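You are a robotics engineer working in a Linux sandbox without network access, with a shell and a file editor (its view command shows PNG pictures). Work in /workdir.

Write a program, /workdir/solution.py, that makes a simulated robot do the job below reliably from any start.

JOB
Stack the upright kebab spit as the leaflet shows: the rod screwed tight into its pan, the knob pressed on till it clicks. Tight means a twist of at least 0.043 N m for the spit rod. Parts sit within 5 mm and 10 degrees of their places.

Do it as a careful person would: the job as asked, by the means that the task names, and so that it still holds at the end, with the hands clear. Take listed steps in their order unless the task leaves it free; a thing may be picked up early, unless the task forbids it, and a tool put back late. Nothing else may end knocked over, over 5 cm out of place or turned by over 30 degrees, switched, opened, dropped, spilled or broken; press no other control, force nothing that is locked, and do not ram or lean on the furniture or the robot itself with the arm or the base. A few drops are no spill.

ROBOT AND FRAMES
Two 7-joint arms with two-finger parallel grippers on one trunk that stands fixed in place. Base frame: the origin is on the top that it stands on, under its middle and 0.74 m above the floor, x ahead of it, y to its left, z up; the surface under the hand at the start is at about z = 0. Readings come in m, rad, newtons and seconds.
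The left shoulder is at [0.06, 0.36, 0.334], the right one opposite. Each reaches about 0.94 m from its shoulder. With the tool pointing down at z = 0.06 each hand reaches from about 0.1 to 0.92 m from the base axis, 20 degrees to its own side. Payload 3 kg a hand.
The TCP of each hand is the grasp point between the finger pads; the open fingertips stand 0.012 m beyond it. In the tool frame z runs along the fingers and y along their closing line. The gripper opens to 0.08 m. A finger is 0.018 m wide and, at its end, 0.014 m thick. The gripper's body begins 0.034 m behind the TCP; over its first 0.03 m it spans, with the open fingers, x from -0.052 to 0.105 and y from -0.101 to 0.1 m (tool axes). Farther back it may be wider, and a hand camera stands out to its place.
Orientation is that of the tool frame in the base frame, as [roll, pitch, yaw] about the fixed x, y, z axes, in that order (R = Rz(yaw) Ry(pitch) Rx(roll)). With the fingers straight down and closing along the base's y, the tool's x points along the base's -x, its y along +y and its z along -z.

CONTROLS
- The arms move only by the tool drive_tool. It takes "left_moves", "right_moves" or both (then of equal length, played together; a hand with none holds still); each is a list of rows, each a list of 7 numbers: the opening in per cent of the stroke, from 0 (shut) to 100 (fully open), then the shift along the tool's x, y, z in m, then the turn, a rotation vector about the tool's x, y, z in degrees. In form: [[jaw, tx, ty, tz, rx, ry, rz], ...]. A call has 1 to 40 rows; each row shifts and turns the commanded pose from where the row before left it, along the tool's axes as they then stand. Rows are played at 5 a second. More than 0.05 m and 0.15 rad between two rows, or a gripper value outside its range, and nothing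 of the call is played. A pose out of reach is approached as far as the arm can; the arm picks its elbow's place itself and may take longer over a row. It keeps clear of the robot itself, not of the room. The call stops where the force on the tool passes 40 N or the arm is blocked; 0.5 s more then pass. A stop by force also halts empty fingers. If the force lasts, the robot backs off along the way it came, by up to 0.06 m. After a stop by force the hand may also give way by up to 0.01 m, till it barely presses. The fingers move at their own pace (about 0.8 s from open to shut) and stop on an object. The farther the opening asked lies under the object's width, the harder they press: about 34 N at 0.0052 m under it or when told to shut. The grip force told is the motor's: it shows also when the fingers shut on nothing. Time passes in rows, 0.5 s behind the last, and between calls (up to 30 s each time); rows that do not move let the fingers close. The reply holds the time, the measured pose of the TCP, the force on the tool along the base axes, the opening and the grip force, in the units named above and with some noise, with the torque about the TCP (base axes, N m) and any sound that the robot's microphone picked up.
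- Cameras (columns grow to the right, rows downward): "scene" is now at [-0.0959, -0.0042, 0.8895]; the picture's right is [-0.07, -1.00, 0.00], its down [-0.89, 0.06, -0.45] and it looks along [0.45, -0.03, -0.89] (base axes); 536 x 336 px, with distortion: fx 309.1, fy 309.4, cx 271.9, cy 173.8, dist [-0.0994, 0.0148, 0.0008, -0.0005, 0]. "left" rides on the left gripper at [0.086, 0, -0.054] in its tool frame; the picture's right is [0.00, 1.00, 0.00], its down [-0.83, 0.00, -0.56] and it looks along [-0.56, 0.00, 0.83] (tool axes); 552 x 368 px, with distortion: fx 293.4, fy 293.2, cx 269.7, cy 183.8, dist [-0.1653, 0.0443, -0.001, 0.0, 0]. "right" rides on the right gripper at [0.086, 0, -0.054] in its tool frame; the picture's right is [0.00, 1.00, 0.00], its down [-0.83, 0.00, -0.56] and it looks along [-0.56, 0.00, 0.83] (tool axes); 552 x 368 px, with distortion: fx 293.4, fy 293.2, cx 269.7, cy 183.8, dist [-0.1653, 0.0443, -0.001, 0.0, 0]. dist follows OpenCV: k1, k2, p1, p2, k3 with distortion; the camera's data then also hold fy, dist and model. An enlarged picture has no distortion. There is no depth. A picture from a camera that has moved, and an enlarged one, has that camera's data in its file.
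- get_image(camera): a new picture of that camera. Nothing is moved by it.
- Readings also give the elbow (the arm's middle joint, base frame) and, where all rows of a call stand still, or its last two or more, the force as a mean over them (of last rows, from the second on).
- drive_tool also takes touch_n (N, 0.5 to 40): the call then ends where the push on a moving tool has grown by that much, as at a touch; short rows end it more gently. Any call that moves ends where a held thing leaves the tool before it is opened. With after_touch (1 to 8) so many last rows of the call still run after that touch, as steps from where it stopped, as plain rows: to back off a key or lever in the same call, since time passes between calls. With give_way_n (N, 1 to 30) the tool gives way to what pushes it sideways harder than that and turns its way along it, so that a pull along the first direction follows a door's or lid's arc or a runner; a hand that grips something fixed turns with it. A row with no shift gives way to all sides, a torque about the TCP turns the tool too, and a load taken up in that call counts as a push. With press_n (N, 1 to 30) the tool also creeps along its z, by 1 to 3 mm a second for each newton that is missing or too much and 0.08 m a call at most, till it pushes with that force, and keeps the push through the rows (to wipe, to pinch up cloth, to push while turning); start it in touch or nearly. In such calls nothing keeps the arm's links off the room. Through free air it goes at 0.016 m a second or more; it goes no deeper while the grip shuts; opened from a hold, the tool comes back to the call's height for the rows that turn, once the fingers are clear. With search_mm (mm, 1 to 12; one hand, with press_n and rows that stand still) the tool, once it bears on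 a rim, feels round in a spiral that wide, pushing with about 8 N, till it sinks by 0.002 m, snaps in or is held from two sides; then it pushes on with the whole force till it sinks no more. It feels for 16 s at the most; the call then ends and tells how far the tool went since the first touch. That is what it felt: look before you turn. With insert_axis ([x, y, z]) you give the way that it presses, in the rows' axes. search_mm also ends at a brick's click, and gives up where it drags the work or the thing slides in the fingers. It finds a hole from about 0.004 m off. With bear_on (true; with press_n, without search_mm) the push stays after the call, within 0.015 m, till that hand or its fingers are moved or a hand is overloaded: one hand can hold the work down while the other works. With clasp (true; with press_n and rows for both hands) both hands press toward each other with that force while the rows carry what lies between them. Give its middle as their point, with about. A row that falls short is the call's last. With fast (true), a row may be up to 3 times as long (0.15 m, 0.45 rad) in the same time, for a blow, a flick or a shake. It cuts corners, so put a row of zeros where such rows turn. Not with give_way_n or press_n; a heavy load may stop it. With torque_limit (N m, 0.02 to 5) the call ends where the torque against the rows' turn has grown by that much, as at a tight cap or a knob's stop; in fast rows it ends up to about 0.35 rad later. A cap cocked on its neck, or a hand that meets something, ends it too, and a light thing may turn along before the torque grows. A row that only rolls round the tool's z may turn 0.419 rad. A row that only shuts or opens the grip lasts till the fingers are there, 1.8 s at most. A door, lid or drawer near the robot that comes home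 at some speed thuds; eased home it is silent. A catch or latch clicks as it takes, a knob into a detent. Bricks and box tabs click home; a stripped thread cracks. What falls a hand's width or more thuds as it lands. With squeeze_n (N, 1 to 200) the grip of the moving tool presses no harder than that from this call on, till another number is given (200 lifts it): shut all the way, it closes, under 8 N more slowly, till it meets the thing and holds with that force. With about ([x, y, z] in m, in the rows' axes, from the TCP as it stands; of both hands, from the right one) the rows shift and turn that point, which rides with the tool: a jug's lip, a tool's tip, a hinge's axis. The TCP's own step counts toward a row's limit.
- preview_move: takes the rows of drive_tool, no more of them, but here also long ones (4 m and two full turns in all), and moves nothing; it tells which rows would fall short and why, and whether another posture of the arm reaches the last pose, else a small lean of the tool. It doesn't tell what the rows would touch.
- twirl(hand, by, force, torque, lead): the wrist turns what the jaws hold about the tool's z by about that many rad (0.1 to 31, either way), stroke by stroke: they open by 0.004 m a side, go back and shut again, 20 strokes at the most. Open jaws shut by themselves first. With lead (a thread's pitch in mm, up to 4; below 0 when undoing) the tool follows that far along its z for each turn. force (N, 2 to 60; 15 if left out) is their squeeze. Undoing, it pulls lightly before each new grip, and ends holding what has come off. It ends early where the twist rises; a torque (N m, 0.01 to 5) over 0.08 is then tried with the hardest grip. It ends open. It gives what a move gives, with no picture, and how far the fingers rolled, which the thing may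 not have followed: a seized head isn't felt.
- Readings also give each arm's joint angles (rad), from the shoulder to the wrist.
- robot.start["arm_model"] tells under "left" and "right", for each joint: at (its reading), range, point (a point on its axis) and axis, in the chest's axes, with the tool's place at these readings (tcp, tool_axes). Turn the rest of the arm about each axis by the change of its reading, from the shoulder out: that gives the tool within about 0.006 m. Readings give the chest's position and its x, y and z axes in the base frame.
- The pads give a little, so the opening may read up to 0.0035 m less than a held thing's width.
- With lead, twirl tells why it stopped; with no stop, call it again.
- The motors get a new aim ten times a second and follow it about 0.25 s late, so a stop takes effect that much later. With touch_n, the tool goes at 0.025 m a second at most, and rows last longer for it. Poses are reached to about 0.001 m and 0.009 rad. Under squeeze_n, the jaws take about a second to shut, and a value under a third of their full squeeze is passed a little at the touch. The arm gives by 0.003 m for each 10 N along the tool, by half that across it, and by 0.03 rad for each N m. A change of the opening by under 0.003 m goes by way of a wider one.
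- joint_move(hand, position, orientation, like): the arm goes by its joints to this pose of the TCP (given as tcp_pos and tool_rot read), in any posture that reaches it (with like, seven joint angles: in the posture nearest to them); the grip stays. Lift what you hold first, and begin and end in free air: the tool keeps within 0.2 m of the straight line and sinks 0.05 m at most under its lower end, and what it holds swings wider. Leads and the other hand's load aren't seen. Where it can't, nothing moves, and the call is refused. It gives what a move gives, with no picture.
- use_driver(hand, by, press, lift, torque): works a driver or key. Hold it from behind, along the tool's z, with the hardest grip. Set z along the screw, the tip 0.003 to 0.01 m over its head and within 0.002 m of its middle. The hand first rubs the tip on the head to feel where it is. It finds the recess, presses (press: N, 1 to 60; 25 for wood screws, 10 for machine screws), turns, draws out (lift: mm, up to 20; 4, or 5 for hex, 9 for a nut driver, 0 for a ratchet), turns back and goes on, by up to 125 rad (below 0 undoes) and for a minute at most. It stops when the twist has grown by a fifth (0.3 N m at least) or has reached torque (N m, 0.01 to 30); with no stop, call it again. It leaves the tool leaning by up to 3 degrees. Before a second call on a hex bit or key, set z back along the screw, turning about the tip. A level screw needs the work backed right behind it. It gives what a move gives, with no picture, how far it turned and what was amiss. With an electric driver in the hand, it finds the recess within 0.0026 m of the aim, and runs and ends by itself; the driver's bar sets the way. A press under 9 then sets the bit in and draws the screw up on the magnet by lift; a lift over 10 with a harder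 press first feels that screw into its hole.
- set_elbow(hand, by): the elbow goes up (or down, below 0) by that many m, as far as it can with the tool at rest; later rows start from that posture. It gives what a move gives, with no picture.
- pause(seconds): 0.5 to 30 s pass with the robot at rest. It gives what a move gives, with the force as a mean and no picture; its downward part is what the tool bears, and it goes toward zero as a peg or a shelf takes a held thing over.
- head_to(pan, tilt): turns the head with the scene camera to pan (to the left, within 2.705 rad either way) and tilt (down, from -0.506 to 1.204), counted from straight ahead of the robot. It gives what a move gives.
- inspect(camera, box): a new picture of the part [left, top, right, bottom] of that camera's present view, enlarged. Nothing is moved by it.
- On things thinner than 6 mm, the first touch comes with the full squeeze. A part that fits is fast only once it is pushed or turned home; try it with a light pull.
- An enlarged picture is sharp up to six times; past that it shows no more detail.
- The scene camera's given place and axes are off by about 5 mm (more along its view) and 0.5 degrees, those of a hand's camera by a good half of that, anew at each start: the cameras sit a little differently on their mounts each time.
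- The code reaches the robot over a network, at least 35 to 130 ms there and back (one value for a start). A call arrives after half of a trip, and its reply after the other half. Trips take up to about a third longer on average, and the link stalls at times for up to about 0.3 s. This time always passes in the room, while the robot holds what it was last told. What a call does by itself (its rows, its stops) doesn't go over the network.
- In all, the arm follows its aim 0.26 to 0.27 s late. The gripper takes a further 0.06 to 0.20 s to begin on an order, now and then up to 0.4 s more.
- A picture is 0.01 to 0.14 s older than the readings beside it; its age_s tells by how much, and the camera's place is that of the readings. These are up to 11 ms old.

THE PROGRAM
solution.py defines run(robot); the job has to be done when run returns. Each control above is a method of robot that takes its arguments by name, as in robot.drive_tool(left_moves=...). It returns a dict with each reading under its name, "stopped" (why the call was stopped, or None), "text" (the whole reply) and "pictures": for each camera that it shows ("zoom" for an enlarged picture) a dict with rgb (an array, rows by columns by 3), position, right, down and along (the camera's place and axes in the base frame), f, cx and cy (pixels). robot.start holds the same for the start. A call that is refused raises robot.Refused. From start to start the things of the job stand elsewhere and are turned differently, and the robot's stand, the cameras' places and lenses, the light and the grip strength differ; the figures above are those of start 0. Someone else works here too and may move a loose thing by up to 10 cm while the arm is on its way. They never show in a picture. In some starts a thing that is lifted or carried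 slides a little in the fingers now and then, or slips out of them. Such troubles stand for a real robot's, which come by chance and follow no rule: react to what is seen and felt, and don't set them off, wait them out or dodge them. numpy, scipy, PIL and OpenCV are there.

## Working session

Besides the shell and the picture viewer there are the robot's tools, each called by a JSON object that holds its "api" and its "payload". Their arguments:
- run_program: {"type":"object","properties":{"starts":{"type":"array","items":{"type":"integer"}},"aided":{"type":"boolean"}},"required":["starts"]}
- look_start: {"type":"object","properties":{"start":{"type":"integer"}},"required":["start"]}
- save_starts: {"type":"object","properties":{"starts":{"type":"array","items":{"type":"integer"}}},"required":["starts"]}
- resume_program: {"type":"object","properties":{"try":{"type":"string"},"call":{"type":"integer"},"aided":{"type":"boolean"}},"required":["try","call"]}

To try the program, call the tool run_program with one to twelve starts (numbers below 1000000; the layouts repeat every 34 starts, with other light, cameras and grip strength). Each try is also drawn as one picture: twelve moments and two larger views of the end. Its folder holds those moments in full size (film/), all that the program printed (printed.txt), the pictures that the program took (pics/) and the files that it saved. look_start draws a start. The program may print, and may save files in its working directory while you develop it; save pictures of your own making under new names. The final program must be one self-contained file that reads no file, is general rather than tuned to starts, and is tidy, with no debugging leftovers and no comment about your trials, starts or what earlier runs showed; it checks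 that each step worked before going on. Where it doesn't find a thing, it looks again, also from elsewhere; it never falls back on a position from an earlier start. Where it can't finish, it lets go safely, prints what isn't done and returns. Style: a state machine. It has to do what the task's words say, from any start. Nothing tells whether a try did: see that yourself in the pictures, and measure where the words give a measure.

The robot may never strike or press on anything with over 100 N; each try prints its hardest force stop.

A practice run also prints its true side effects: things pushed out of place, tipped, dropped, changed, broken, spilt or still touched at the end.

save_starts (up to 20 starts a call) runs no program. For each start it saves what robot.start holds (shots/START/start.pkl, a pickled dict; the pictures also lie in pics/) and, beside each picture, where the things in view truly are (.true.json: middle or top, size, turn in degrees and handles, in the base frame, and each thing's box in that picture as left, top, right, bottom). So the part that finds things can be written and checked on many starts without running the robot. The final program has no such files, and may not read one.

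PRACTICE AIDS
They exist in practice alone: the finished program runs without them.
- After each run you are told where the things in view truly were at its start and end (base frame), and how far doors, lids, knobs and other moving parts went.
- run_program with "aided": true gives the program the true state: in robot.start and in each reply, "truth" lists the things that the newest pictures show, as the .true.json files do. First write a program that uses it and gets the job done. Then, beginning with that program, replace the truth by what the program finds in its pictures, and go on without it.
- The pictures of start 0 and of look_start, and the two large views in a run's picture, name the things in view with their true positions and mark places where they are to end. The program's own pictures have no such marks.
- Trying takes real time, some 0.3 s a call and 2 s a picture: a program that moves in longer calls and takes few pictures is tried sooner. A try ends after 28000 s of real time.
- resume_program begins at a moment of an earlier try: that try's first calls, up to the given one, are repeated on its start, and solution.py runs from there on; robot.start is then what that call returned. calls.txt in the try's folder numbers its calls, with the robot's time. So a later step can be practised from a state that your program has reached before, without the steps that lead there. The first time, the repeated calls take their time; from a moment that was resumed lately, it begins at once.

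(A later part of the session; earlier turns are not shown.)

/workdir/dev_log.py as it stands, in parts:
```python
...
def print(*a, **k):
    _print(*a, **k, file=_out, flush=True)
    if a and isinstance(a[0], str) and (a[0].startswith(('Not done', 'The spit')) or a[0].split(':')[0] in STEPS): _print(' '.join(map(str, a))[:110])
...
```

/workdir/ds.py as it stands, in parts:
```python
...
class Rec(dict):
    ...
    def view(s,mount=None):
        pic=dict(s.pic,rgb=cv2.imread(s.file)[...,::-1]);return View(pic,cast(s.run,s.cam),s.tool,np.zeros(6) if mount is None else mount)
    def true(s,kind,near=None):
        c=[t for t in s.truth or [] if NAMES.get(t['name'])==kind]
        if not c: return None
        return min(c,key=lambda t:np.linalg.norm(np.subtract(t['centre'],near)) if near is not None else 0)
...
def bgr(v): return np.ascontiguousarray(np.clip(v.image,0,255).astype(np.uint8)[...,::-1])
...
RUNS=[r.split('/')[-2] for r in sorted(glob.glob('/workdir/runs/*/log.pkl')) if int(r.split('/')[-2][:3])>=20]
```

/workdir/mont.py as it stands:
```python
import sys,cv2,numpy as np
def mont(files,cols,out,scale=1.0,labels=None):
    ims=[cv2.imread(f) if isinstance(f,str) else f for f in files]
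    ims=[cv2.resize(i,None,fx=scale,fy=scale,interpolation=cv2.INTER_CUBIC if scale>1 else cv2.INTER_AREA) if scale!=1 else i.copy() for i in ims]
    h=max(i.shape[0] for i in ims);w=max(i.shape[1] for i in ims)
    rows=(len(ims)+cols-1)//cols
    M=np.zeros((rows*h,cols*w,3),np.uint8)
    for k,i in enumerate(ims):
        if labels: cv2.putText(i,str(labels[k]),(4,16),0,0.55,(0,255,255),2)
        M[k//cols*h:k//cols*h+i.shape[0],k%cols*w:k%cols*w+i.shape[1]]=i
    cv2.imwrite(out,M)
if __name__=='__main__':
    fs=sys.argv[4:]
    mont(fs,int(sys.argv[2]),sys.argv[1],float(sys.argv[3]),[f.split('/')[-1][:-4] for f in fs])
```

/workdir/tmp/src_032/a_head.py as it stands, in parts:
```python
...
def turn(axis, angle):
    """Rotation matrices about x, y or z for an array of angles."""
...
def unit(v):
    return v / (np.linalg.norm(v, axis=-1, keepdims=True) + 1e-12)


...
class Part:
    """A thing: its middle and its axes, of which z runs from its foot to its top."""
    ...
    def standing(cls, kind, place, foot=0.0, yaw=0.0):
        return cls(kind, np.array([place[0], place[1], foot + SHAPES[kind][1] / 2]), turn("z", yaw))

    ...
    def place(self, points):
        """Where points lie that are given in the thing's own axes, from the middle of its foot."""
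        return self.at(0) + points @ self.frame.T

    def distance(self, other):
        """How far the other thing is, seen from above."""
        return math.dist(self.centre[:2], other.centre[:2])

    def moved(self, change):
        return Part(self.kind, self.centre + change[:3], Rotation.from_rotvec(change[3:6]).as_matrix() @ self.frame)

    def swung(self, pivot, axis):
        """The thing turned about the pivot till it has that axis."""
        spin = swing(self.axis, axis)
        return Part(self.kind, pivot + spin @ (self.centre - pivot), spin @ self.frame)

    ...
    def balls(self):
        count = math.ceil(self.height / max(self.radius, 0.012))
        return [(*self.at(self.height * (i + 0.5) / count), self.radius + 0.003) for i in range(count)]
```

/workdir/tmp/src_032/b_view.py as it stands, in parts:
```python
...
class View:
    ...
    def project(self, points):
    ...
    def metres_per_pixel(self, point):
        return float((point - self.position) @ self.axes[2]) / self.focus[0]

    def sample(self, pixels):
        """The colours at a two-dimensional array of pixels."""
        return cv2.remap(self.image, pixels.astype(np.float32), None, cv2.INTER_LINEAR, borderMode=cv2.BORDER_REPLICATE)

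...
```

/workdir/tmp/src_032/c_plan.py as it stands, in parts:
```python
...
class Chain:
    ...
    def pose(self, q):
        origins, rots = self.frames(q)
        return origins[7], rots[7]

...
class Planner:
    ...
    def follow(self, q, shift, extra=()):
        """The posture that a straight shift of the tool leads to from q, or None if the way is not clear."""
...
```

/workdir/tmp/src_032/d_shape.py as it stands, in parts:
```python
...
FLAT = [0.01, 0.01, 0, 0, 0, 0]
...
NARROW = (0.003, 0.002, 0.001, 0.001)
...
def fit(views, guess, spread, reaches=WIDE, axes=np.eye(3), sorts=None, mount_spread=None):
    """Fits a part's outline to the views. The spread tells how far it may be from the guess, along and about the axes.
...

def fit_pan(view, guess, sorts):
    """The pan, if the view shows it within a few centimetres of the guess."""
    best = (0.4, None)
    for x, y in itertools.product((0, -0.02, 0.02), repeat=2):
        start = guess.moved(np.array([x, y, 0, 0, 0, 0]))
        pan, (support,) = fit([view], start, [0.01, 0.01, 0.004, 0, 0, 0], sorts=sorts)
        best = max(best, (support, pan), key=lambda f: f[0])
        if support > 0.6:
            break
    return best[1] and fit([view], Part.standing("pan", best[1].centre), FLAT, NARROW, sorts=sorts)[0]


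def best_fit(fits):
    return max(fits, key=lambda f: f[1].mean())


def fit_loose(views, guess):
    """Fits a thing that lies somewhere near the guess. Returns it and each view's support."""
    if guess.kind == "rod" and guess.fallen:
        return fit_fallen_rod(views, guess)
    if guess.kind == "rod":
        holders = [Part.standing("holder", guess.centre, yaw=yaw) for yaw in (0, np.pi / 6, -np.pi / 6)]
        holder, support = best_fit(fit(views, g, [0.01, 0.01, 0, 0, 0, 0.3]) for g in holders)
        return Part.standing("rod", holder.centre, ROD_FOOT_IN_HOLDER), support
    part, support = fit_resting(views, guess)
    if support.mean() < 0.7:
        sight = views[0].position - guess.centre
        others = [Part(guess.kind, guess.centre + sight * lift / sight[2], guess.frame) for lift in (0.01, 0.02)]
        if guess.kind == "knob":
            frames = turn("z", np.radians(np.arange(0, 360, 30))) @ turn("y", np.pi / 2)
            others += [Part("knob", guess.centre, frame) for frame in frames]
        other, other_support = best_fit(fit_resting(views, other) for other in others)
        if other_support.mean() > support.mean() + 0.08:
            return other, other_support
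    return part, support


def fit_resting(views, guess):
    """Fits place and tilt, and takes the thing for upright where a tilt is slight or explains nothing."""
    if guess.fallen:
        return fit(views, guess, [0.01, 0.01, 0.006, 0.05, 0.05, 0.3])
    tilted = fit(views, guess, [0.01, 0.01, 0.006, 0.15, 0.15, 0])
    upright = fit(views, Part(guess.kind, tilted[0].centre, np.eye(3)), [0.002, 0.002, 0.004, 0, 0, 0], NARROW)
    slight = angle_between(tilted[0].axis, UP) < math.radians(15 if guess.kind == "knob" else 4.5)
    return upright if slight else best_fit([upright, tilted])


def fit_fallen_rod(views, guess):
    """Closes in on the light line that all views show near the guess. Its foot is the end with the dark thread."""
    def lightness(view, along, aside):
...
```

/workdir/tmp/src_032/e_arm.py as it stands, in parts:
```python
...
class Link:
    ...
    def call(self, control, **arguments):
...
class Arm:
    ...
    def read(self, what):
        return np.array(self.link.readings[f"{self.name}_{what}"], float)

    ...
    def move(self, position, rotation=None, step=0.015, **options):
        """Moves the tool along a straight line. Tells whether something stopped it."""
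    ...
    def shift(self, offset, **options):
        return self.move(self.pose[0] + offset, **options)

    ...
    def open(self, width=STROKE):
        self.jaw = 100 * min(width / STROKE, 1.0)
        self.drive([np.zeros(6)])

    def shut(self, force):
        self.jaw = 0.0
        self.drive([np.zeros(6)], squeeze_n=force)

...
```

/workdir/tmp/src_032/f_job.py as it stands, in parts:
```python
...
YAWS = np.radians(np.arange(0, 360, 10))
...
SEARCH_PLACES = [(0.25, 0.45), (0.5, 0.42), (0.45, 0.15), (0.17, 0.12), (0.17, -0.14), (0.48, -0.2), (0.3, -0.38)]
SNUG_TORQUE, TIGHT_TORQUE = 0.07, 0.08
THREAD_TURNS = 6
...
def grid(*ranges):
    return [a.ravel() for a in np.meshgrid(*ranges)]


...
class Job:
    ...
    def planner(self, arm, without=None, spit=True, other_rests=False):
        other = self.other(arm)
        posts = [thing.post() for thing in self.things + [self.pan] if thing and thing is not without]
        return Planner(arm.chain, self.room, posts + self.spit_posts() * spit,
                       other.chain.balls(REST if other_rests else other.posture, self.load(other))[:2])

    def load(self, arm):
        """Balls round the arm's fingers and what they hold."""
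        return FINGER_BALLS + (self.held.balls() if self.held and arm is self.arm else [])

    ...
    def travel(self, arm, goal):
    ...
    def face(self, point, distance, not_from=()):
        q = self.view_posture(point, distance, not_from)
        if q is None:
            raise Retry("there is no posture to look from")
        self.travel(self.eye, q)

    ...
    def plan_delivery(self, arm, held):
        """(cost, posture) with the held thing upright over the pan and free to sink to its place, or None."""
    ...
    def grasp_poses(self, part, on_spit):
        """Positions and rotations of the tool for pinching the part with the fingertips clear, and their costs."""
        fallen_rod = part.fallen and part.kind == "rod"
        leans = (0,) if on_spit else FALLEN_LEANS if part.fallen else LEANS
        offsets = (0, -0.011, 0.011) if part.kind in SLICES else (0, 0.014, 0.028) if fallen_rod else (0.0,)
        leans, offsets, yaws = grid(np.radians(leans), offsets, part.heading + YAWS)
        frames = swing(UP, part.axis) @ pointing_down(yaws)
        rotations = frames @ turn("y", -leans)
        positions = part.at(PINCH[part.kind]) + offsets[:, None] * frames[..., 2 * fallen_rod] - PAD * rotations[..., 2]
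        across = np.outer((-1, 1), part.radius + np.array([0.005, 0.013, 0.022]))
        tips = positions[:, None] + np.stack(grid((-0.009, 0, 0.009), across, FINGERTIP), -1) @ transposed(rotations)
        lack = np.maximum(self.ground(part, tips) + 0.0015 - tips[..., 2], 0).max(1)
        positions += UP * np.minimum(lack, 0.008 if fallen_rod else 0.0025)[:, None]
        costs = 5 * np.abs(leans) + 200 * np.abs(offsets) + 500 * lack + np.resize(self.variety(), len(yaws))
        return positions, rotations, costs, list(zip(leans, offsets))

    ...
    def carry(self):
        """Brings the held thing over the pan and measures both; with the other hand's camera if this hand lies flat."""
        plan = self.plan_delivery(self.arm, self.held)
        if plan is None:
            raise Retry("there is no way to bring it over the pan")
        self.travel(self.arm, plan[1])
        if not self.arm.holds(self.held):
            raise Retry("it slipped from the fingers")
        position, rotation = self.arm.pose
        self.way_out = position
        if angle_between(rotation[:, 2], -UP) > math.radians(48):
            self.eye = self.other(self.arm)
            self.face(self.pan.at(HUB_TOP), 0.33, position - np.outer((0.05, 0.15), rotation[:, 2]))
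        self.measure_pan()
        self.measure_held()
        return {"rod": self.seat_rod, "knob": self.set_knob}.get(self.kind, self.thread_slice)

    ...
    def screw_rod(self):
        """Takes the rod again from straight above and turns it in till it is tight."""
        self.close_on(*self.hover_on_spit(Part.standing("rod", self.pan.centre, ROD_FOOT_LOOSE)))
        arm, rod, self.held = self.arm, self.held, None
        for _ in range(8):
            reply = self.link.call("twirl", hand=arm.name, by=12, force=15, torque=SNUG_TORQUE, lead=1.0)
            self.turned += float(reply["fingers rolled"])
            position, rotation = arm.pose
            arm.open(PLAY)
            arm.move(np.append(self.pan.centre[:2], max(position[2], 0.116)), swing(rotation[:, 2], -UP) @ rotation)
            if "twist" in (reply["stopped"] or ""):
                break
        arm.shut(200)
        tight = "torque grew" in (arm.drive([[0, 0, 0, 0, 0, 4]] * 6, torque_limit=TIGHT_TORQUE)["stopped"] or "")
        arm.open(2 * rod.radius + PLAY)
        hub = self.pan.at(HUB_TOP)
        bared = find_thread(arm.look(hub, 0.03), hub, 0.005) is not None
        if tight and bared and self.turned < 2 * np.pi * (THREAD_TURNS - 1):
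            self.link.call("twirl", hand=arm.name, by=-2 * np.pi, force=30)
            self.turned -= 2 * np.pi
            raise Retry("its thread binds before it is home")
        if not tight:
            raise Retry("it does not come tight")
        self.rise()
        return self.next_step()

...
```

```bash
cd /workdir && cat t46.py t49.py offjob.py ds.py brief.py; ls runs | tail -30
```

```text
exec(open('offjob.py').read())
kind=sys.argv[1]; job=make(17,3); job.things=[]; job.room=Room(.55,.71,.515,(-.26,.18))
xs=np.arange(.0,.27,.02); ys=np.arange(-.52,.53,.02) if len(sys.argv)<3 else np.arange(*map(float,sys.argv[2:5]))
print('      '+' '.join(f'{x:5.2f}' for x in xs))
for y in ys:
    row=[]
    for x in xs:
        if min(math.dist((x,y),(.05,s*.36))-.08 for s in(1,-1))<SHAPES[kind][0] or math.hypot(x,y)<.08: row.append('    #'); continue
        arm,plan=job.best_grasp(Part.standing(kind,(x,y)))
        row.append(f"{arm.name[0]}{math.degrees(math.asin(plan.rotation[2,0])):+4.0f}" if plan else '    .')
    print(f'{y:5.2f}',' '.join(row),flush=True)
exec(open('ds.py').read()); out=[]
for run in [r for r in RUNS if r[:3] in('033','027')]:
    R=load(run)
    for r in R:
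        if r.state in('thread_slice',) or r.state in('carry','verify') and R[r.n-1].state!=r.state and r.step>0:
            v=r.view(r.mount); g=Part('pan',r.pan,np.eye(3))
            p,(s,)=fit([v],g,[0.01,0.01,0.004,0,0,0],sorts=('silhouette',)); p2,(s2,)=fit([v],g,FLAT,NARROW,sorts=('silhouette',))
            p3,(s3,)=fit([v],g.moved(np.array([.008,.003,0,0,0,0])),FLAT,NARROW,sorts=('silhouette',))
            out.append((s,s2,s3,np.linalg.norm(p3.centre-p2.centre)))
            if min(s,s2)<.62 or s3>.5 and out[-1][3]>.001: print(run,r.state,r.kind,np.round(out[-1],3),((p.centre-p2.centre)*1000).round(1))
print(len(out),np.percentile(out,[0,1,10,50,100],axis=0))
exec(open('/workdir/ds.py').read())
class Fake:
    class Refused(Exception): pass
    def __init__(s,n): s.start=pickle.load(open(f'/workdir/shots/{n}/start.pkl','rb'))
def make(n,step=0):
    job=Job(Fake(n)); T=json.load(open(sorted(glob.glob(f'/workdir/shots/{n}/pics/*scene*.true.json'))[0]))['things']
    T=LAY.get(n,T) if isinstance(LAY.get(n),list) else T
    lf=[t for t in T if 'leaflet' in t['name']]
    if lf:
        x,y,_=lf[0]['centre']; job.room=Room(y+.572,.71,x-.105,(y-.218,y+.218))
    for t in T:
        k=NAMES.get(t['name'])
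        if not k: continue
        p=Part(k,np.array(t['centre']),np.eye(3))
        if k=='pan': job.pan=p
        else: job.things.append(p)
    for a in job.arms: job.link.readings[f'{a.name}_joint angles']=REST
    job.step=step
    return job
import pickle,glob,sys,json,time
for f in sorted(glob.glob('/workdir/src/[a-f]_*.py')): exec(compile(open(f).read(),f,'exec'))
from mont import mont
np.set_printoptions(precision=4,suppress=True,linewidth=180)
NAMES = {'spit drip pan': 'pan', 'onion slice': 'onion', 'kefta patty': 'patty', 'tomato slice': 'tomato', 'zucchini slice': 'zucchini','lemon slice': 'lemon', 'spit rod': 'rod', 'spit knob': 'knob', 'rod holder': 'holder'}
LAY=pickle.load(open('/workdir/layouts.pkl','rb'))
import functools
@functools.cache
def cast(run,cam): return colour_cast(dict(rgb=cv2.imread(f'/workdir/runs/{run}/pics/000_{cam}.png')[...,::-1]))
def layout(run): return LAY.get(int(run.split('start')[1])%34)
class Rec(dict):
    __getattr__=dict.get
    def view(s,mount=None):
        pic=dict(s.pic,rgb=cv2.imread(s.file)[...,::-1]);return View(pic,cast(s.run,s.cam),s.tool,np.zeros(6) if mount is None else mount)
    def true(s,kind,near=None):
        c=[t for t in s.truth or [] if NAMES.get(t['name'])==kind]
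        if not c: return None
        return min(c,key=lambda t:np.linalg.norm(np.subtract(t['centre'],near)) if near is not None else 0)
def load(run):
    d=f'/workdir/runs/{run}';L=pickle.load(open(d+'/log.pkl','rb'));F=[f for f in sorted(glob.glob(d+'/pics/*.png'),key=lambda f:int(f.split('/')[-1].split('_')[0])) if '/000_' not in f]
    assert len(F)==len(L),(len(F),len(L))
    return [Rec(l,file=f,n=i,run=run) for i,(l,f) in enumerate(zip(L,F))]
def bgr(v): return np.ascontiguousarray(np.clip(v.image,0,255).astype(np.uint8)[...,::-1])
def dots(im,px,col=(0,255,0),r=1):
    for u in np.reshape(px,(-1,2)):
        if np.isfinite(u).all() and np.abs(u).max()<5000: cv2.circle(im,(int(round(u[0]*8)),int(round(u[1]*8))),r*8,col,-1,cv2.LINE_AA,3)
    return im
RUNS=[r.split('/')[-2] for r in sorted(glob.glob('/workdir/runs/*/log.pkl')) if int(r.split('/')[-2][:3])>=20]
"""brief.py RUNPREFIX : only the unusual lines of each log"""
import sys,glob,re
for d in sorted(glob.glob(f'/workdir/runs/{sys.argv[1]}*')):
    print('==',d.split('/')[-1]); hov=[]
    for l in open(d+'/log.txt'):
        l=l.rstrip(); nums=lambda k:[float(x) for x in re.search(k+r'=?\s?\[([^\]]*)\]',l).group(1).split()] if re.search(k+r'=?\s?\[([^\]]*)\]',l) else []
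        show=True
        if 'HOVER' in l: w=l.split(); hov.append(f"{w[1][:3]}:{w[2][0]}{w[3][5:]}"); show=float(w[4][5:])>6
        elif 'THINGS' in l or 'fingers rolled: 12.0' in l or re.match(r'\d+s ',l): show=bool(re.search(r's (search|finish|give_up)|cpu=\d\d',l))
        elif 'fit_pan calibrate' in l: show=False
        elif 'fit_' in l and 'None' not in l:
            s=nums(' s'); e=nums('err'); dd=nums(' d'); tip=nums('tip')
            show=(s and min(s)<.65) or (e and max(map(abs,e))>2.9) or (dd and max(map(abs,dd))>3) or (tip and max(map(abs,tip))>4) or bool(re.search(r'tilt [1-9]\d',l))
        elif l.startswith('  IN'): show='[0. 0.]' not in l
        elif 'twist at' in l or 'torque grew' in l or 'snap' in l or 'The spit is' in l: show=False
        elif '[seat_rod]' in l and 'TOUCH' in l: show=False
        elif 'REFUSED' in l: show=False; hov.append('R')
        if show: print('  ',re.sub(r'\s+',' ',l)[:210])
    print('  ',' '.join(hov))
028_start51
028_start52
028_start53
028_start68
029_start69
029_start70
029_start71
030_start69
030_start70
030_start71
031_start69
031_start70
032_start69
032_start70
032_start72
032_start73
033_start74
033_start75
033_start76
033_start77
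033_start78
033_start79
033_start80
033_start81
033_start82
033_start83
033_start84
033_start85
034_start76
035_start77
```

```bash
cd /workdir && python3 - <<'EOF'
import re
p='src/f_job.py'; s=open(p).read()
s=s.replace("SNUG_TORQUE, TIGHT_TORQUE = 0.07, 0.08","TIGHT_TORQUE = 0.065").replace("torque=SNUG_TORQUE","torque=TIGHT_TORQUE")
s=s.replace("""        offsets = (0, -0.011, 0.011) if part.kind in SLICES else (0, 0.014, 0.028) if fallen_rod else (0.0,)
        leans, offsets, yaws = grid(np.radians(leans), offsets, part.heading + YAWS)
""","""        shares = (0, -0.55, 0.55, -1, 1) if part.kind in SLICES else (0, 0.5, 1) if fallen_rod else (0,)
        leans, shares, yaws = grid(np.radians(leans), shares, part.heading + YAWS)
        offsets = shares * (0.028 if fallen_rod else 0.011)
""")
s=s.replace("5 * np.abs(leans) + 200 * np.abs(offsets) + 500 * lack","5 * np.abs(leans) + 6 * shares ** 2 + 500 * lack")
s=s.replace("""            self.face(self.pan.at(HUB_TOP), 0.33, position - np.outer((0.05, 0.15), rotation[:, 2]))
""","""            behind_hand = position - np.outer((0.05, 0.15), rotation[:, 2])
            self.face(self.pan.at(HUB_TOP), 0.33, [*behind_hand, self.pan.at(0.3)])
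""")
open(p,'w').write(s)
p='src/d_shape.py'; s=open(p).read()
old=s[s.index('def fit_pan('):s.index('def best_fit(')]
new='''def fit_pan(view, guess, sorts):
    """The pan, if the view shows it within a few centimetres of the guess."""
    def refined(start):
        return fit([view], Part.standing("pan", start.centre), FLAT, NARROW + NARROW, sorts=sorts)

    best = refined(guess)
    for x, y in itertools.product((0, -0.02, 0.02), repeat=2):
        if best[1].mean() < 0.55:
            start = guess.moved(np.array([x, y, 0, 0, 0, 0]))
            best = best_fit([best, refined(fit([view], start, [0.01, 0.01, 0.004, 0, 0, 0], sorts=sorts)[0])])
    return best[0] if best[1].mean() > 0.4 else None


'''
s=s.replace(old,new); open(p,'w').write(s)
EOF
cat > t51.py <<'EOF'
exec(open('ds.py').read()); out=[]; rng=np.random.default_rng(0)
for run in [r for r in RUNS if r[:3] in('033',)]:
    R=load(run)
    for r in R:
        if r.state in('thread_slice',) or r.state in('carry','verify') and R[r.n-1].state!=r.state and r.step>0:
            v=r.view(r.mount); g=Part('pan',r.pan,np.eye(3))
            p=fit_pan(v,g,('silhouette',))
            if p is None: print(run,r.n,'none'); continue
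            row=[]
            for d in (.002,.004,.006,.012):
                a=rng.uniform(0,6.3); q=fit_pan(v,p.moved(np.array([d*math.cos(a),d*math.sin(a),0,0,0,0])),('silhouette',))
                row.append(q.distance(p)*1000 if q else 99)
            out.append(row)
            if max(row)>.4: print(run,r.n,r.state,r.kind,np.round(row,2))
print(len(out),np.percentile(out,[50,90,99,100],axis=0))
EOF
time python3 t51.py
```

```text
284 [[0.0007 0.0012 0.0016 0.0004]
 [0.0013 0.002  0.0027 0.0046]
 [0.0029 0.0038 0.0078 0.0131]
 [0.0045 0.0077 0.0103 0.0341]]
real	2m16.497s
user	2m13.783s
sys	0m0.431s
```

```bash
cd /workdir && time python3 t46.py lemon -.52 -.11 .02
```

```text
       0.00  0.02  0.04  0.06  0.08  0.10  0.12  0.14  0.16  0.18  0.20  0.22  0.24  0.26
-0.52 r  -9 r  -9 r  -9 r  -9 r  -9 r  -9 r  -9 r  -9 r  -9 r  -9 r  +9 r  +9 r  +9 r  +0
-0.50 r  -9 r -18 r -18 r -18 r -18 r -18 r  -9 r  -9 r  -9 r  -9 r  -9 r  +9 r  +9 r  +0
-0.48 r -18     .     .     .     .     . r -18 r -18 r  -9 r  -9 r  -9 r  +9 r  +9 r  +9
-0.46     .     #     #     #     #     .     .     . r -18 r  -9 r  -9 r  -9 r  +9 r  +9
-0.44     #     #     #     #     #     #     .     .     . r -18 r  -9 r  -9 r  -9 r  +9
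-0.42     #     #     #     #     #     #     #     .     . r -18 r  -9 l  -9 l  -9 l  +9
-0.40     #     #     #     #     #     #     #     #     .     . l -18 l  -9 l  +0 l  +0
-0.38     #     #     #     #     #     #     #     #     .     . l -18 l  -9 l  +0 l  +0
-0.36     #     #     #     #     #     #     #     #     .     . l -18 l  -9 l  +0 l  +0
-0.34     #     #     #     #     #     #     #     #     .     . l -18 l  -9 l  +0 l  +0
-0.32     #     #     #     #     #     #     #     #     .     . l -18 l  +0 l  +0 l  +0
-0.30     #     #     #     #     #     #     #     .     . l -18 l  -9 l  +0 l  +0 l  +0
-0.28     #     #     #     #     #     #     .     .     . l -18 l  -9 l  +0 l  +0 l  +0
-0.26     .     #     #     #     #     .     .     . l -18 l  -9 l  +0 l  +0 l  +0 l  +0
-0.24 l -18     .     .     .     .     . l -18 l -18 l  -9 l  +0 l  +0 l  +0 l  +0 l  +0
-0.22 l  -9 l -18 l -18 l -18 l -18 l -18 l  -9 l  -9 l  -9 l  +0 l  +0 l  +0 l  +0 l  +0
-0.20 l  -9 l  -9 l  -9 l  -9 l  -9 l  -9 l  -9 l  -9 l  +0 l  +0 l  +0 l  +0 l  +0 l  +0
-0.18 l  -9 l  -9 l  -9 l  -9 l  -9 l  -9 l  +0 l  +0 l  +0 l  +0 l  +0 l  +0 l  +0 l  +0
-0.16 l  +0 l  +0 l  +0 l  +0 l  +0 l  +0 l  +0 l  +0 l  +0 l  +0 l  +0 l  +0 l  +0 l  +0
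-0.14 l  +0 l  +0 l  +0 l  +0 l  +0 l  +0 l  +0 l  +0 l  +0 l  +0 l  +0 l  +0 l  +0 l  +0
-0.12 l  -9 l  -9 l  -9 l  -9 l  -9 l  +0 l  +0 l  +0 l  +0 l  +0 l  +0 l  +0 l  +0 l  +0
real	3m20.496s
user	3m5.360s
sys	0m12.356s
```

```bash
cd /workdir; cat t50.py; grep -n "knob" runs/032_start72/log.txt | head -40 | cut -c1-200; python3 - <<'EOF'
exec(open('ds.py').read())
for run in RUNS:
    if run[:3] in('028','029','030','031','032'):
        R=load(run)
        L=[(r.n,r.state,r.true('knob')['tilt']) for r in R if r.kind=='knob' and r.truth and r.true('knob') and r.true('knob')['tilt']>20 and r.cam!='scene']
        print(run,L)
EOF
```

```text
exec(open('ds.py').read()); ims=[]
for run in ('032_start73','032_start70','032_start72'):
    R=load(run); L=[r for r in R if r.state=='carry' and r.kind=='rod'][:2]
    ims.append(np.hstack([cv2.resize(bgr(r.view()),(414,276)) for r in L]))
cv2.imwrite('tmp/a.png',np.vstack(ims))
42:410s screw_rod knob right pics=46 cpu=2.9
43:      fit_loose knob [ 0.4784 -0.0052  0.0158] tilt 0.0 s=[0.82 0.86] err [-0.6 -1.2  0.8] tilt 0
44:  HOVER knob right lean=0 cost=1.9 z=0.0190
45:      fit_loose knob [ 0.4784 -0.0052  0.0158] tilt 0.0 s=[0.82 0.86 0.86] err [-0.6 -1.2  0.8] tilt 0
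47:SLIPPED knob [ 0.4064 -0.0127  0.1438]
48:knob: it slipped from the fingers
49:449s recover knob right pics=49 cpu=0.0
51:455s survey knob right pics=54 cpu=2.2
54:462s verify knob right pics=56 cpu=0.6
55:knob: it is not on the spit
56:462s recover knob right pics=56 cpu=0.0
58:469s survey knob right pics=61 cpu=2.4
59:      fit_loose knob [0.4346 0.0877 0.0134] tilt 88.2 s=[0.65 0.76] err [1.6 1.7 0.4] tilt 90
60:  HOVER knob right lean=16 cost=9.2 z=0.0052
61:      fit_loose knob [0.4346 0.0879 0.014 ] tilt 88.3 s=[0.62 0.74 0.58] err [1.6 1.9 1. ] tilt 90
64:    [set_knob] drive_tool t=528.5 p=[ 0.3187 -0.0193  0.165 ] F=[0.6 0.1 1.5] w=0.0257 foot=0.1508 [0.2 0.4] stopped in row 2 (right hand): TOUCH []
65:    [set_knob] drive_tool t=529.6 p=[ 0.3186 -0.0193  0.165 ] F=[-0.8 -0.6  0.4] w=0.0257 foot=0.1508 [0.1 0.4] stopped in row 3 (right hand): TOUCH []
66:    [set_knob] drive_tool t=533.4 p=[ 0.3174 -0.0198  0.165 ] F=[ 0.  -0.6  0.3] w=0.0257 foot=0.1508 [-1. -0.] stopped in row 4 (right hand): TOUCH []
67:    [set_knob] drive_tool t=534.4 p=[ 0.3173 -0.0198  0.1649] F=[-0.2 -0.1  1.6] w=0.0257 foot=0.1507 [-1.1 -0. ] stopped in row 2 (right hand): TOUCH []
68:    [set_knob] drive_tool t=538.2 p=[ 0.3201 -0.0199  0.1649] F=[ 0.3 -0.4 -0.4] w=0.0257 foot=0.1507 [ 1.7 -0.1] stopped in row 4 (right hand): TOUCH []
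69:    [set_knob] drive_tool t=539.2 p=[ 0.32   -0.0199  0.1649] F=[0.2 0.3 1.5] w=0.0257 foot=0.1507 [ 1.6 -0.1] stopped in row 2 (right hand): TOUCH []
70:    [set_knob] drive_tool t=543.0 p=[ 0.3184 -0.0182  0.165 ] F=[-0.1  0.3 -0.2] w=0.0257 foot=0.1508 [-0.   1.6] stopped in row 4 (right hand): TOUCH []
71:    [set_knob] drive_tool t=544.0 p=[ 0.3184 -0.0182  0.165 ] F=[ 0.  -0.6  0.7] w=0.0257 foot=0.1508 [-0.   1.6] stopped in row 2 (right hand): TOUCH []
72:    [set_knob] drive_tool t=547.9 p=[ 0.3178 -0.021   0.1651] F=[0.5 0.7 1.5] w=0.0257 foot=0.1509 [-0.6 -1.2] stopped in row 5 (right hand): TOUCH []
73:    [set_knob] drive_tool t=548.9 p=[ 0.3178 -0.021   0.165 ] F=[-0.1  0.6  1.6] w=0.0257 foot=0.1508 [-0.6 -1.2] stopped in row 2 (right hand): TOUCH []
74:    [set_knob] drive_tool t=552.7 p=[ 0.3157 -0.0196  0.1648] F=[ 0.3 -0.2  1.2] w=0.0257 foot=0.1506 [-2.7  0.2] stopped in row 4 (right hand): TOUCH []
75:    [set_knob] drive_tool t=553.7 p=[ 0.3156 -0.0196  0.1648] F=[0.1 1.1 0.2] w=0.0257 foot=0.1506 [-2.8  0.2] stopped in row 2 (right hand): TOUCH []
76:    [set_knob] drive_tool t=557.5 p=[ 0.3214 -0.0198  0.165 ] F=[-0.7 -0.5  0.4] w=0.0257 foot=0.1508 [ 3. -0.] stopped in row 4 (right hand): TOUCH []
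77:    [set_knob] drive_tool t=558.5 p=[ 0.3212 -0.0198  0.1649] F=[0.  0.3 1.1] w=0.0257 foot=0.1507 [ 2.8 -0. ] stopped in row 2 (right hand): TOUCH []
78:    [set_knob] drive_tool t=562.3 p=[ 0.32   -0.0176  0.165 ] F=[-0.6  0.5  1. ] w=0.0257 foot=0.1508 [1.6 2.2] stopped in row 4 (right hand): TOUCH []
79:    [set_knob] drive_tool t=563.4 p=[ 0.3199 -0.0176  0.165 ] F=[-0.4  0.2  1.7] w=0.0257 foot=0.1508 [1.5 2.2] stopped in row 2 (right hand): TOUCH []
80:    [set_knob] drive_tool t=567.3 p=[ 0.3168 -0.0219  0.1648] F=[ 0.4 -0.2  1.7] w=0.0257 foot=0.1506 [-1.6 -2.1] stopped in row 5 (right hand): TOUCH []
81:    [set_knob] drive_tool t=568.3 p=[ 0.3167 -0.0219  0.1648] F=[-0.2  0.7  1.1] w=0.0257 foot=0.1506 [-1.7 -2.1] stopped in row 2 (right hand): TOUCH []
82:    [set_knob] drive_tool t=572.1 p=[ 0.321  -0.0216  0.1647] F=[-0.9 -0.1  1.5] w=0.0257 foot=0.1505 [ 2.6 -1.8] stopped in row 4 (right hand): TOUCH []
83:    [set_knob] drive_tool t=573.2 p=[ 0.3206 -0.0217  0.1646] F=[-0.4 -0.3  0.2] w=0.0257 foot=0.1504 [ 2.2 -1.9] stopped in row 3 (right hand): TOUCH []
84:    [set_knob] drive_tool t=577.2 p=[ 0.317  -0.0189  0.1647] F=[-0.2  0.7  0.8] w=0.0257 foot=0.1505 [-1.5  0.9] stopped in row 5 (right hand): TOUCH []
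85:    [set_knob] drive_tool t=578.2 p=[ 0.3169 -0.019   0.1647] F=[-0.3  0.2  1. ] w=0.0256 foot=0.1505 [-1.6  0.8] stopped in row 2 (right hand): TOUCH []
86:knob: it does not go in
87:581s recover knob right pics=66 cpu=0.0
89:602s survey knob right pics=71 cpu=11.7
028_start49 [(67, 'lying', 89), (68, 'lying', 89)]
028_start50 [(55, 'lying', 90), (56, 'lying', 90)]
028_start51 []
028_start52 []
028_start53 []
028_start68 []
029_start69 []
029_start70 []
029_start71 []
030_start69 []
030_start70 []
030_start71 []
031_start69 []
031_start70 []
032_start69 []
032_start70 [(63, 'verify', 180), (64, 'verify', 180), (72, 'examine', 180), (73, 'examine', 180), (74, 'grasp', 180), (75, 'carry', 180), (76, 'carry', 180), (84, 'carry', 177), (85, 'carry', 177), (93, 'carry', 176), (94, 'carry', 176), (102, 'carry', 177), (103, 'carry', 177)]
032_start72 [(54, 'verify', 90), (55, 'verify', 90), (61, 'examine', 90), (62, 'examine', 90), (63, 'grasp', 90), (64, 'carry', 178), (65, 'carry', 178), (71, 'carry', 179), (72, 'carry', 179), (78, 'carry', 178), (79, 'carry', 178), (85, 'carry', 175), (86, 'carry', 175), (92, 'carry', 177), (93, 'carry', 177)]
032_start73 []
```

```bash
cd /workdir && cat > t52.py <<'EOF'
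exec(open('ds.py').read()); ims=[]
for run,ns in (('028_start49',(67,68)),('028_start50',(55,56)),('032_start72',(61,62,63,65)),('032_start70',(72,73,74,76))):
    R=load(run)
    for n in ns:
        r=R[n]; v=r.view(r.mount); c=v.project(np.array(r.true('knob')['centre'])); h=int(.03/v.metres_per_pixel(np.array(r.true('knob')['centre'])))
        im=cv2.getRectSubPix(bgr(v),(2*h,2*h),tuple(map(float,c))); ims.append(cv2.resize(im,(260,260),interpolation=cv2.INTER_CUBIC))
cv2.imwrite('tmp/a.png',np.vstack([np.hstack(ims[i:i+4]) for i in (0,4,8)]))
EOF
python3 t52.py
```

```text
(no output)
```

View /workdir/tmp/a.png

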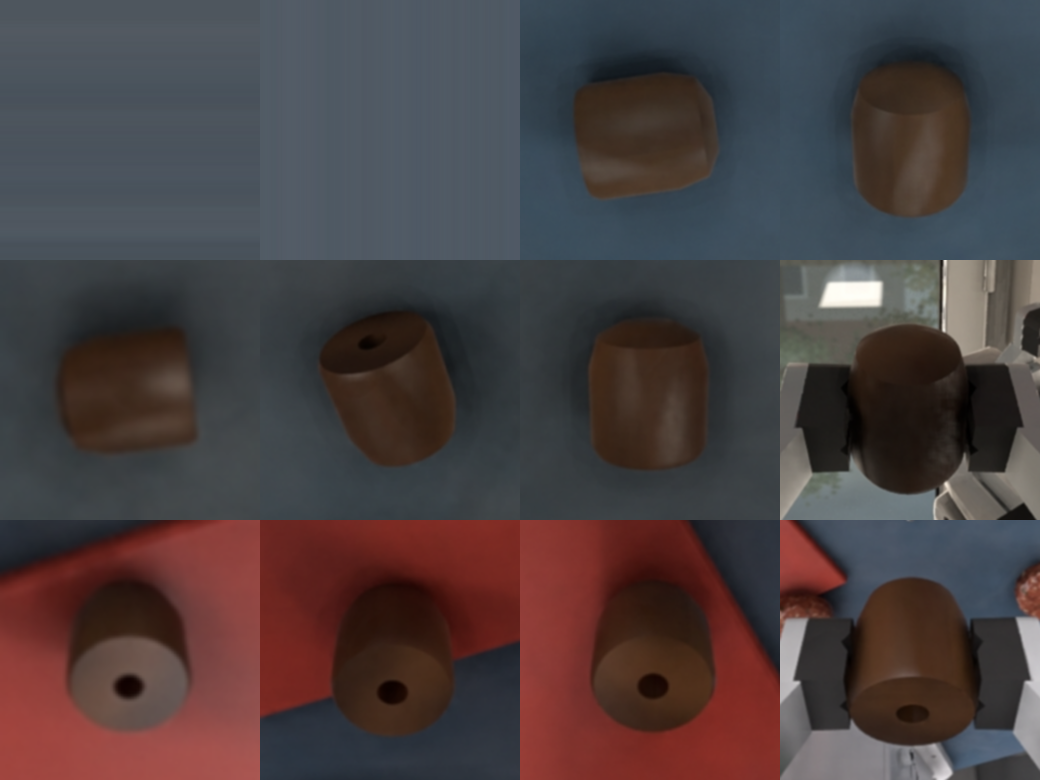

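```bash
cd /workdir && python3 - <<'EOF'
p='src/d_shape.py'; s=open(p).read()
old=s[s.index('    part, support = fit_resting(views, guess)'):s.index('def fit_resting(')]
new='''    part, support = fit_resting(views, guess)
    if support.mean() < 0.7:
        sight = views[0].position - guess.centre
        others = [Part(guess.kind, guess.centre + sight * lift / sight[2], guess.frame) for lift in (0.01, 0.02)]
        if guess.kind == "knob":
            frames = turn("z", np.radians(np.arange(0, 360, 30))) @ turn("y", np.pi / 2)
            others += [Part("knob", guess.centre, frame) for frame in frames]
        other, other_support = best_fit(fit_resting(views, other) for other in others)
        if other_support.mean() > support.mean() + 0.08:
            part, support = other, other_support
    if part.fallen and sum(hole_at_top(view, part) for view in views) > 0:
        return fit_resting(views, part.swung(part.centre, -part.axis + [0, 0, 0.01]))
    return part, support


def hole_at_top(view, knob):
    """Above 0 where the view shows the knob's dark hole at its top or a blank foot, below 0 for the opposite."""
    facing = unit(view.position - knob.centre) @ knob.axis
    across = np.linspace(-0.005, 0.005, 11)
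    end = np.stack(np.meshgrid(across, across, [knob.height * (facing > 0)]), -1)[:, :, 0]
    grey = view.sample(view.project(knob.place(end))).mean(-1)
    return facing ** 3 * (0.75 - grey.min() / np.median(grey))


'''
s=s.replace(old,new); open(p,'w').write(s)
EOF
cat > t53.py <<'EOF'
exec(open('ds.py').read())
for run,ns in (('028_start50',(55,56)),('032_start72',(61,62,63)),('032_start72',(61,62)),('032_start70',(72,73,74))):
    R=load(run); V=[R[n].view(R[n].mount) for n in ns]; c=np.array(R[ns[0]].true('knob')['centre'])
    p,s=fit_loose(V,Part.standing('knob',c+[.003,.002,0]))
    f=p.swung(p.centre,-p.axis+[0,0,.01]); f,s2=fit_resting(V,f)
    print(run,p.centre-c,p.axis,s,[round(hole_at_top(v,p),4) for v in V],'| flipped',f.centre-c,s2,[round(hole_at_top(v,f),4) for v in V],[round(unit(v.position-p.centre)@p.axis,2) for v in V])
out=[]
for run in [r for r in RUNS if r[:3]=='033']:
    R=load(run)
    for r in R:
        if r.kind=='knob' and r.state=='grasp':
            v=r.view(r.mount); p=Part('knob',r.part[0],np.eye(3)); out.append(hole_at_top(v,p)/(unit(v.position-p.centre)@p.axis)**3)
print(np.round(out,2))
EOF
python3 t53.py
```

```text
028_start50 [ 0.003  -0.0024  0.001 ] [ 0.7281 -0.6847  0.0325] [0.5693 0.6853] [np.float64(0.0), np.float64(0.0323)] | flipped [0.     0.0003 0.0008] [0.6907 0.8703] [np.float64(-0.0), np.float64(0.0063)] [np.float64(-0.05), np.float64(-0.56)]
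032_start72 [-0.0004 -0.0012  0.0007] [-0.5081 -0.8613 -0.0007] [0.4678 0.7799 0.7147] [np.float64(-0.0), np.float64(-0.0826), np.float64(-0.0026)] | flipped [0.0016 0.0019 0.001 ] [0.6261 0.7356 0.5802] [np.float64(-0.0), np.float64(0.0747), np.float64(0.0038)] [np.float64(-0.09), np.float64(-0.52), np.float64(0.31)]
032_start72 [-0.0005 -0.0014  0.0004] [-0.5021 -0.8637 -0.0441] [0.4853 0.7736] [np.float64(-0.0), np.float64(-0.0994)] | flipped [0.0016 0.0016 0.0004] [0.6453 0.7669] [np.float64(-0.0), np.float64(0.077)] [np.float64(-0.13), np.float64(-0.56)]
032_start70 [ 0.0003 -0.0007  0.0047] [0. 0. 1.] [0.5203 0.5591 0.589 ] [np.float64(0.386), np.float64(0.3281), np.float64(0.29)] | flipped [ 0.0003 -0.0007  0.0047] [0.5202 0.559  0.589 ] [np.float64(0.386), np.float64(0.3281), np.float64(0.29)] [np.float64(0.83), np.float64(0.81), np.float64(0.84)]
[-0.03  0.02 -0.06 -0.03  0.02 -0.02 -0.09 -0.12 -0.06 -0.02 -0.01]
```

```bash
cd /workdir && python3 - <<'EOF'
p='src/d_shape.py'; s=open(p).read()
s=s.replace("(0.75 - grey.min() / np.median(grey))","(0.45 - grey.min() / np.median(grey))")
s=s.replace("""    if part.fallen and sum(hole_at_top(view, part) for view in views) > 0:
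        return fit_resting(views, part.swung(part.centre, -part.axis + [0, 0, 0.01]))""","""    if part.kind == "knob" and part.fallen and sum(hole_at_top(view, part) for view in views) > 0:
        return fit_resting(views, Part("knob", part.centre, part.frame @ turn("x", np.pi)))""")
open(p,'w').write(s)
EOF
python3 t53.py | cut -c1-330
cat > dev_slip.py <<'EOF'


# ---- development: let things slip once, then see how the program recovers
SLIPS = {'onion': 1, 'patty': 1, 'tomato': 1}; STOP_AFTER = 'tomato'
_carry = Job.carry
def _slip(self):
    if not SLIPS.get(self.kind): return _carry(self)
    SLIPS[self.kind] -= 1
    rng = np.random.default_rng(int(abs(self.pan.centre[0]) * 1e6) + self.step)
    arm = self.arm; plan = self.plan_delivery(arm, self.held)
    f = rng.uniform(0.1, 1); p0 = arm.pose[0]; p1 = arm.chain.pose(plan[1])[0]
    if f > .7: self.travel(arm, plan[1]); d = np.append(rng.normal(0, .04, 2), 0)
    else: d = (p1 - p0) * f; d = d * min(1, .25 / np.linalg.norm(d)); d[2] = max(d[2], 0)
    if self.planner(arm).follow(arm.posture, d, self.held.balls()) is not None: arm.shift(d)
    if self.kind == 'knob': arm.move(arm.pose[0], arm.pose[1] @ turn('y', .5))
    arm.open(2 * self.held.radius + .004); self.link.call('pause', seconds=1); arm.shut(15)
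    print('SLIPPED', self.kind, arm.pose[0], 'pan', self.pan.centre)
    return _carry(self)
Job.carry = _slip
_next = Job.next_step
def _next_or_stop(self):
    return None if self.kind == STOP_AFTER else _next(self)
Job.next_step = _next_or_stop
EOF
./build.sh dev_log.py dev_slip.py
```

```text
028_start50 [0.0001 0.0003 0.0008] [-0.7661  0.6426 -0.0162] [0.6992 0.8695] [np.float64(-0.0001), np.float64(-0.045)] | flipped [ 0.003  -0.0024  0.001 ] [0.5693 0.6853] [np.float64(0.0001), np.float64(0.0836)] [np.float64(0.07), np.float64(0.55)]
032_start72 [-0.0004 -0.0012  0.0007] [-0.5081 -0.8613 -0.0007] [0.4678 0.7799 0.7147] [np.float64(0.0002), np.float64(-0.0397), np.float64(-0.0113)] | flipped [0.0016 0.0019 0.001 ] [0.6261 0.7356 0.5802] [np.float64(-0.0002), np.float64(0.0287), np.float64(0.0122)] [np.float64(-0.09), np.float64(-0.52), np.float64(0.31)]
032_start72 [-0.0005 -0.0014  0.0004] [-0.5018 -0.8636 -0.0478] [0.493  0.7707] [np.float64(0.0006), np.float64(-0.0471)] | flipped [0.0016 0.0017 0.0004] [0.6459 0.7661] [np.float64(-0.0002), np.float64(0.0302)] [np.float64(-0.13), np.float64(-0.56)]
032_start70 [ 0.0003 -0.0007  0.0047] [0. 0. 1.] [0.5203 0.5591 0.589 ] [np.float64(0.213), np.float64(0.17), np.float64(0.1144)] | flipped [ 0.0003 -0.0007  0.0047] [0.5202 0.559  0.589 ] [np.float64(0.213), np.float64(0.17), np.float64(0.1144)] [np.float64(0.83), np.float64(0.81), np.float64(0.84)]
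[-0.33 -0.28 -0.36 -0.33 -0.28 -0.32 -0.39 -0.42 -0.36 -0.32 -0.31]
1684 solution.py
```

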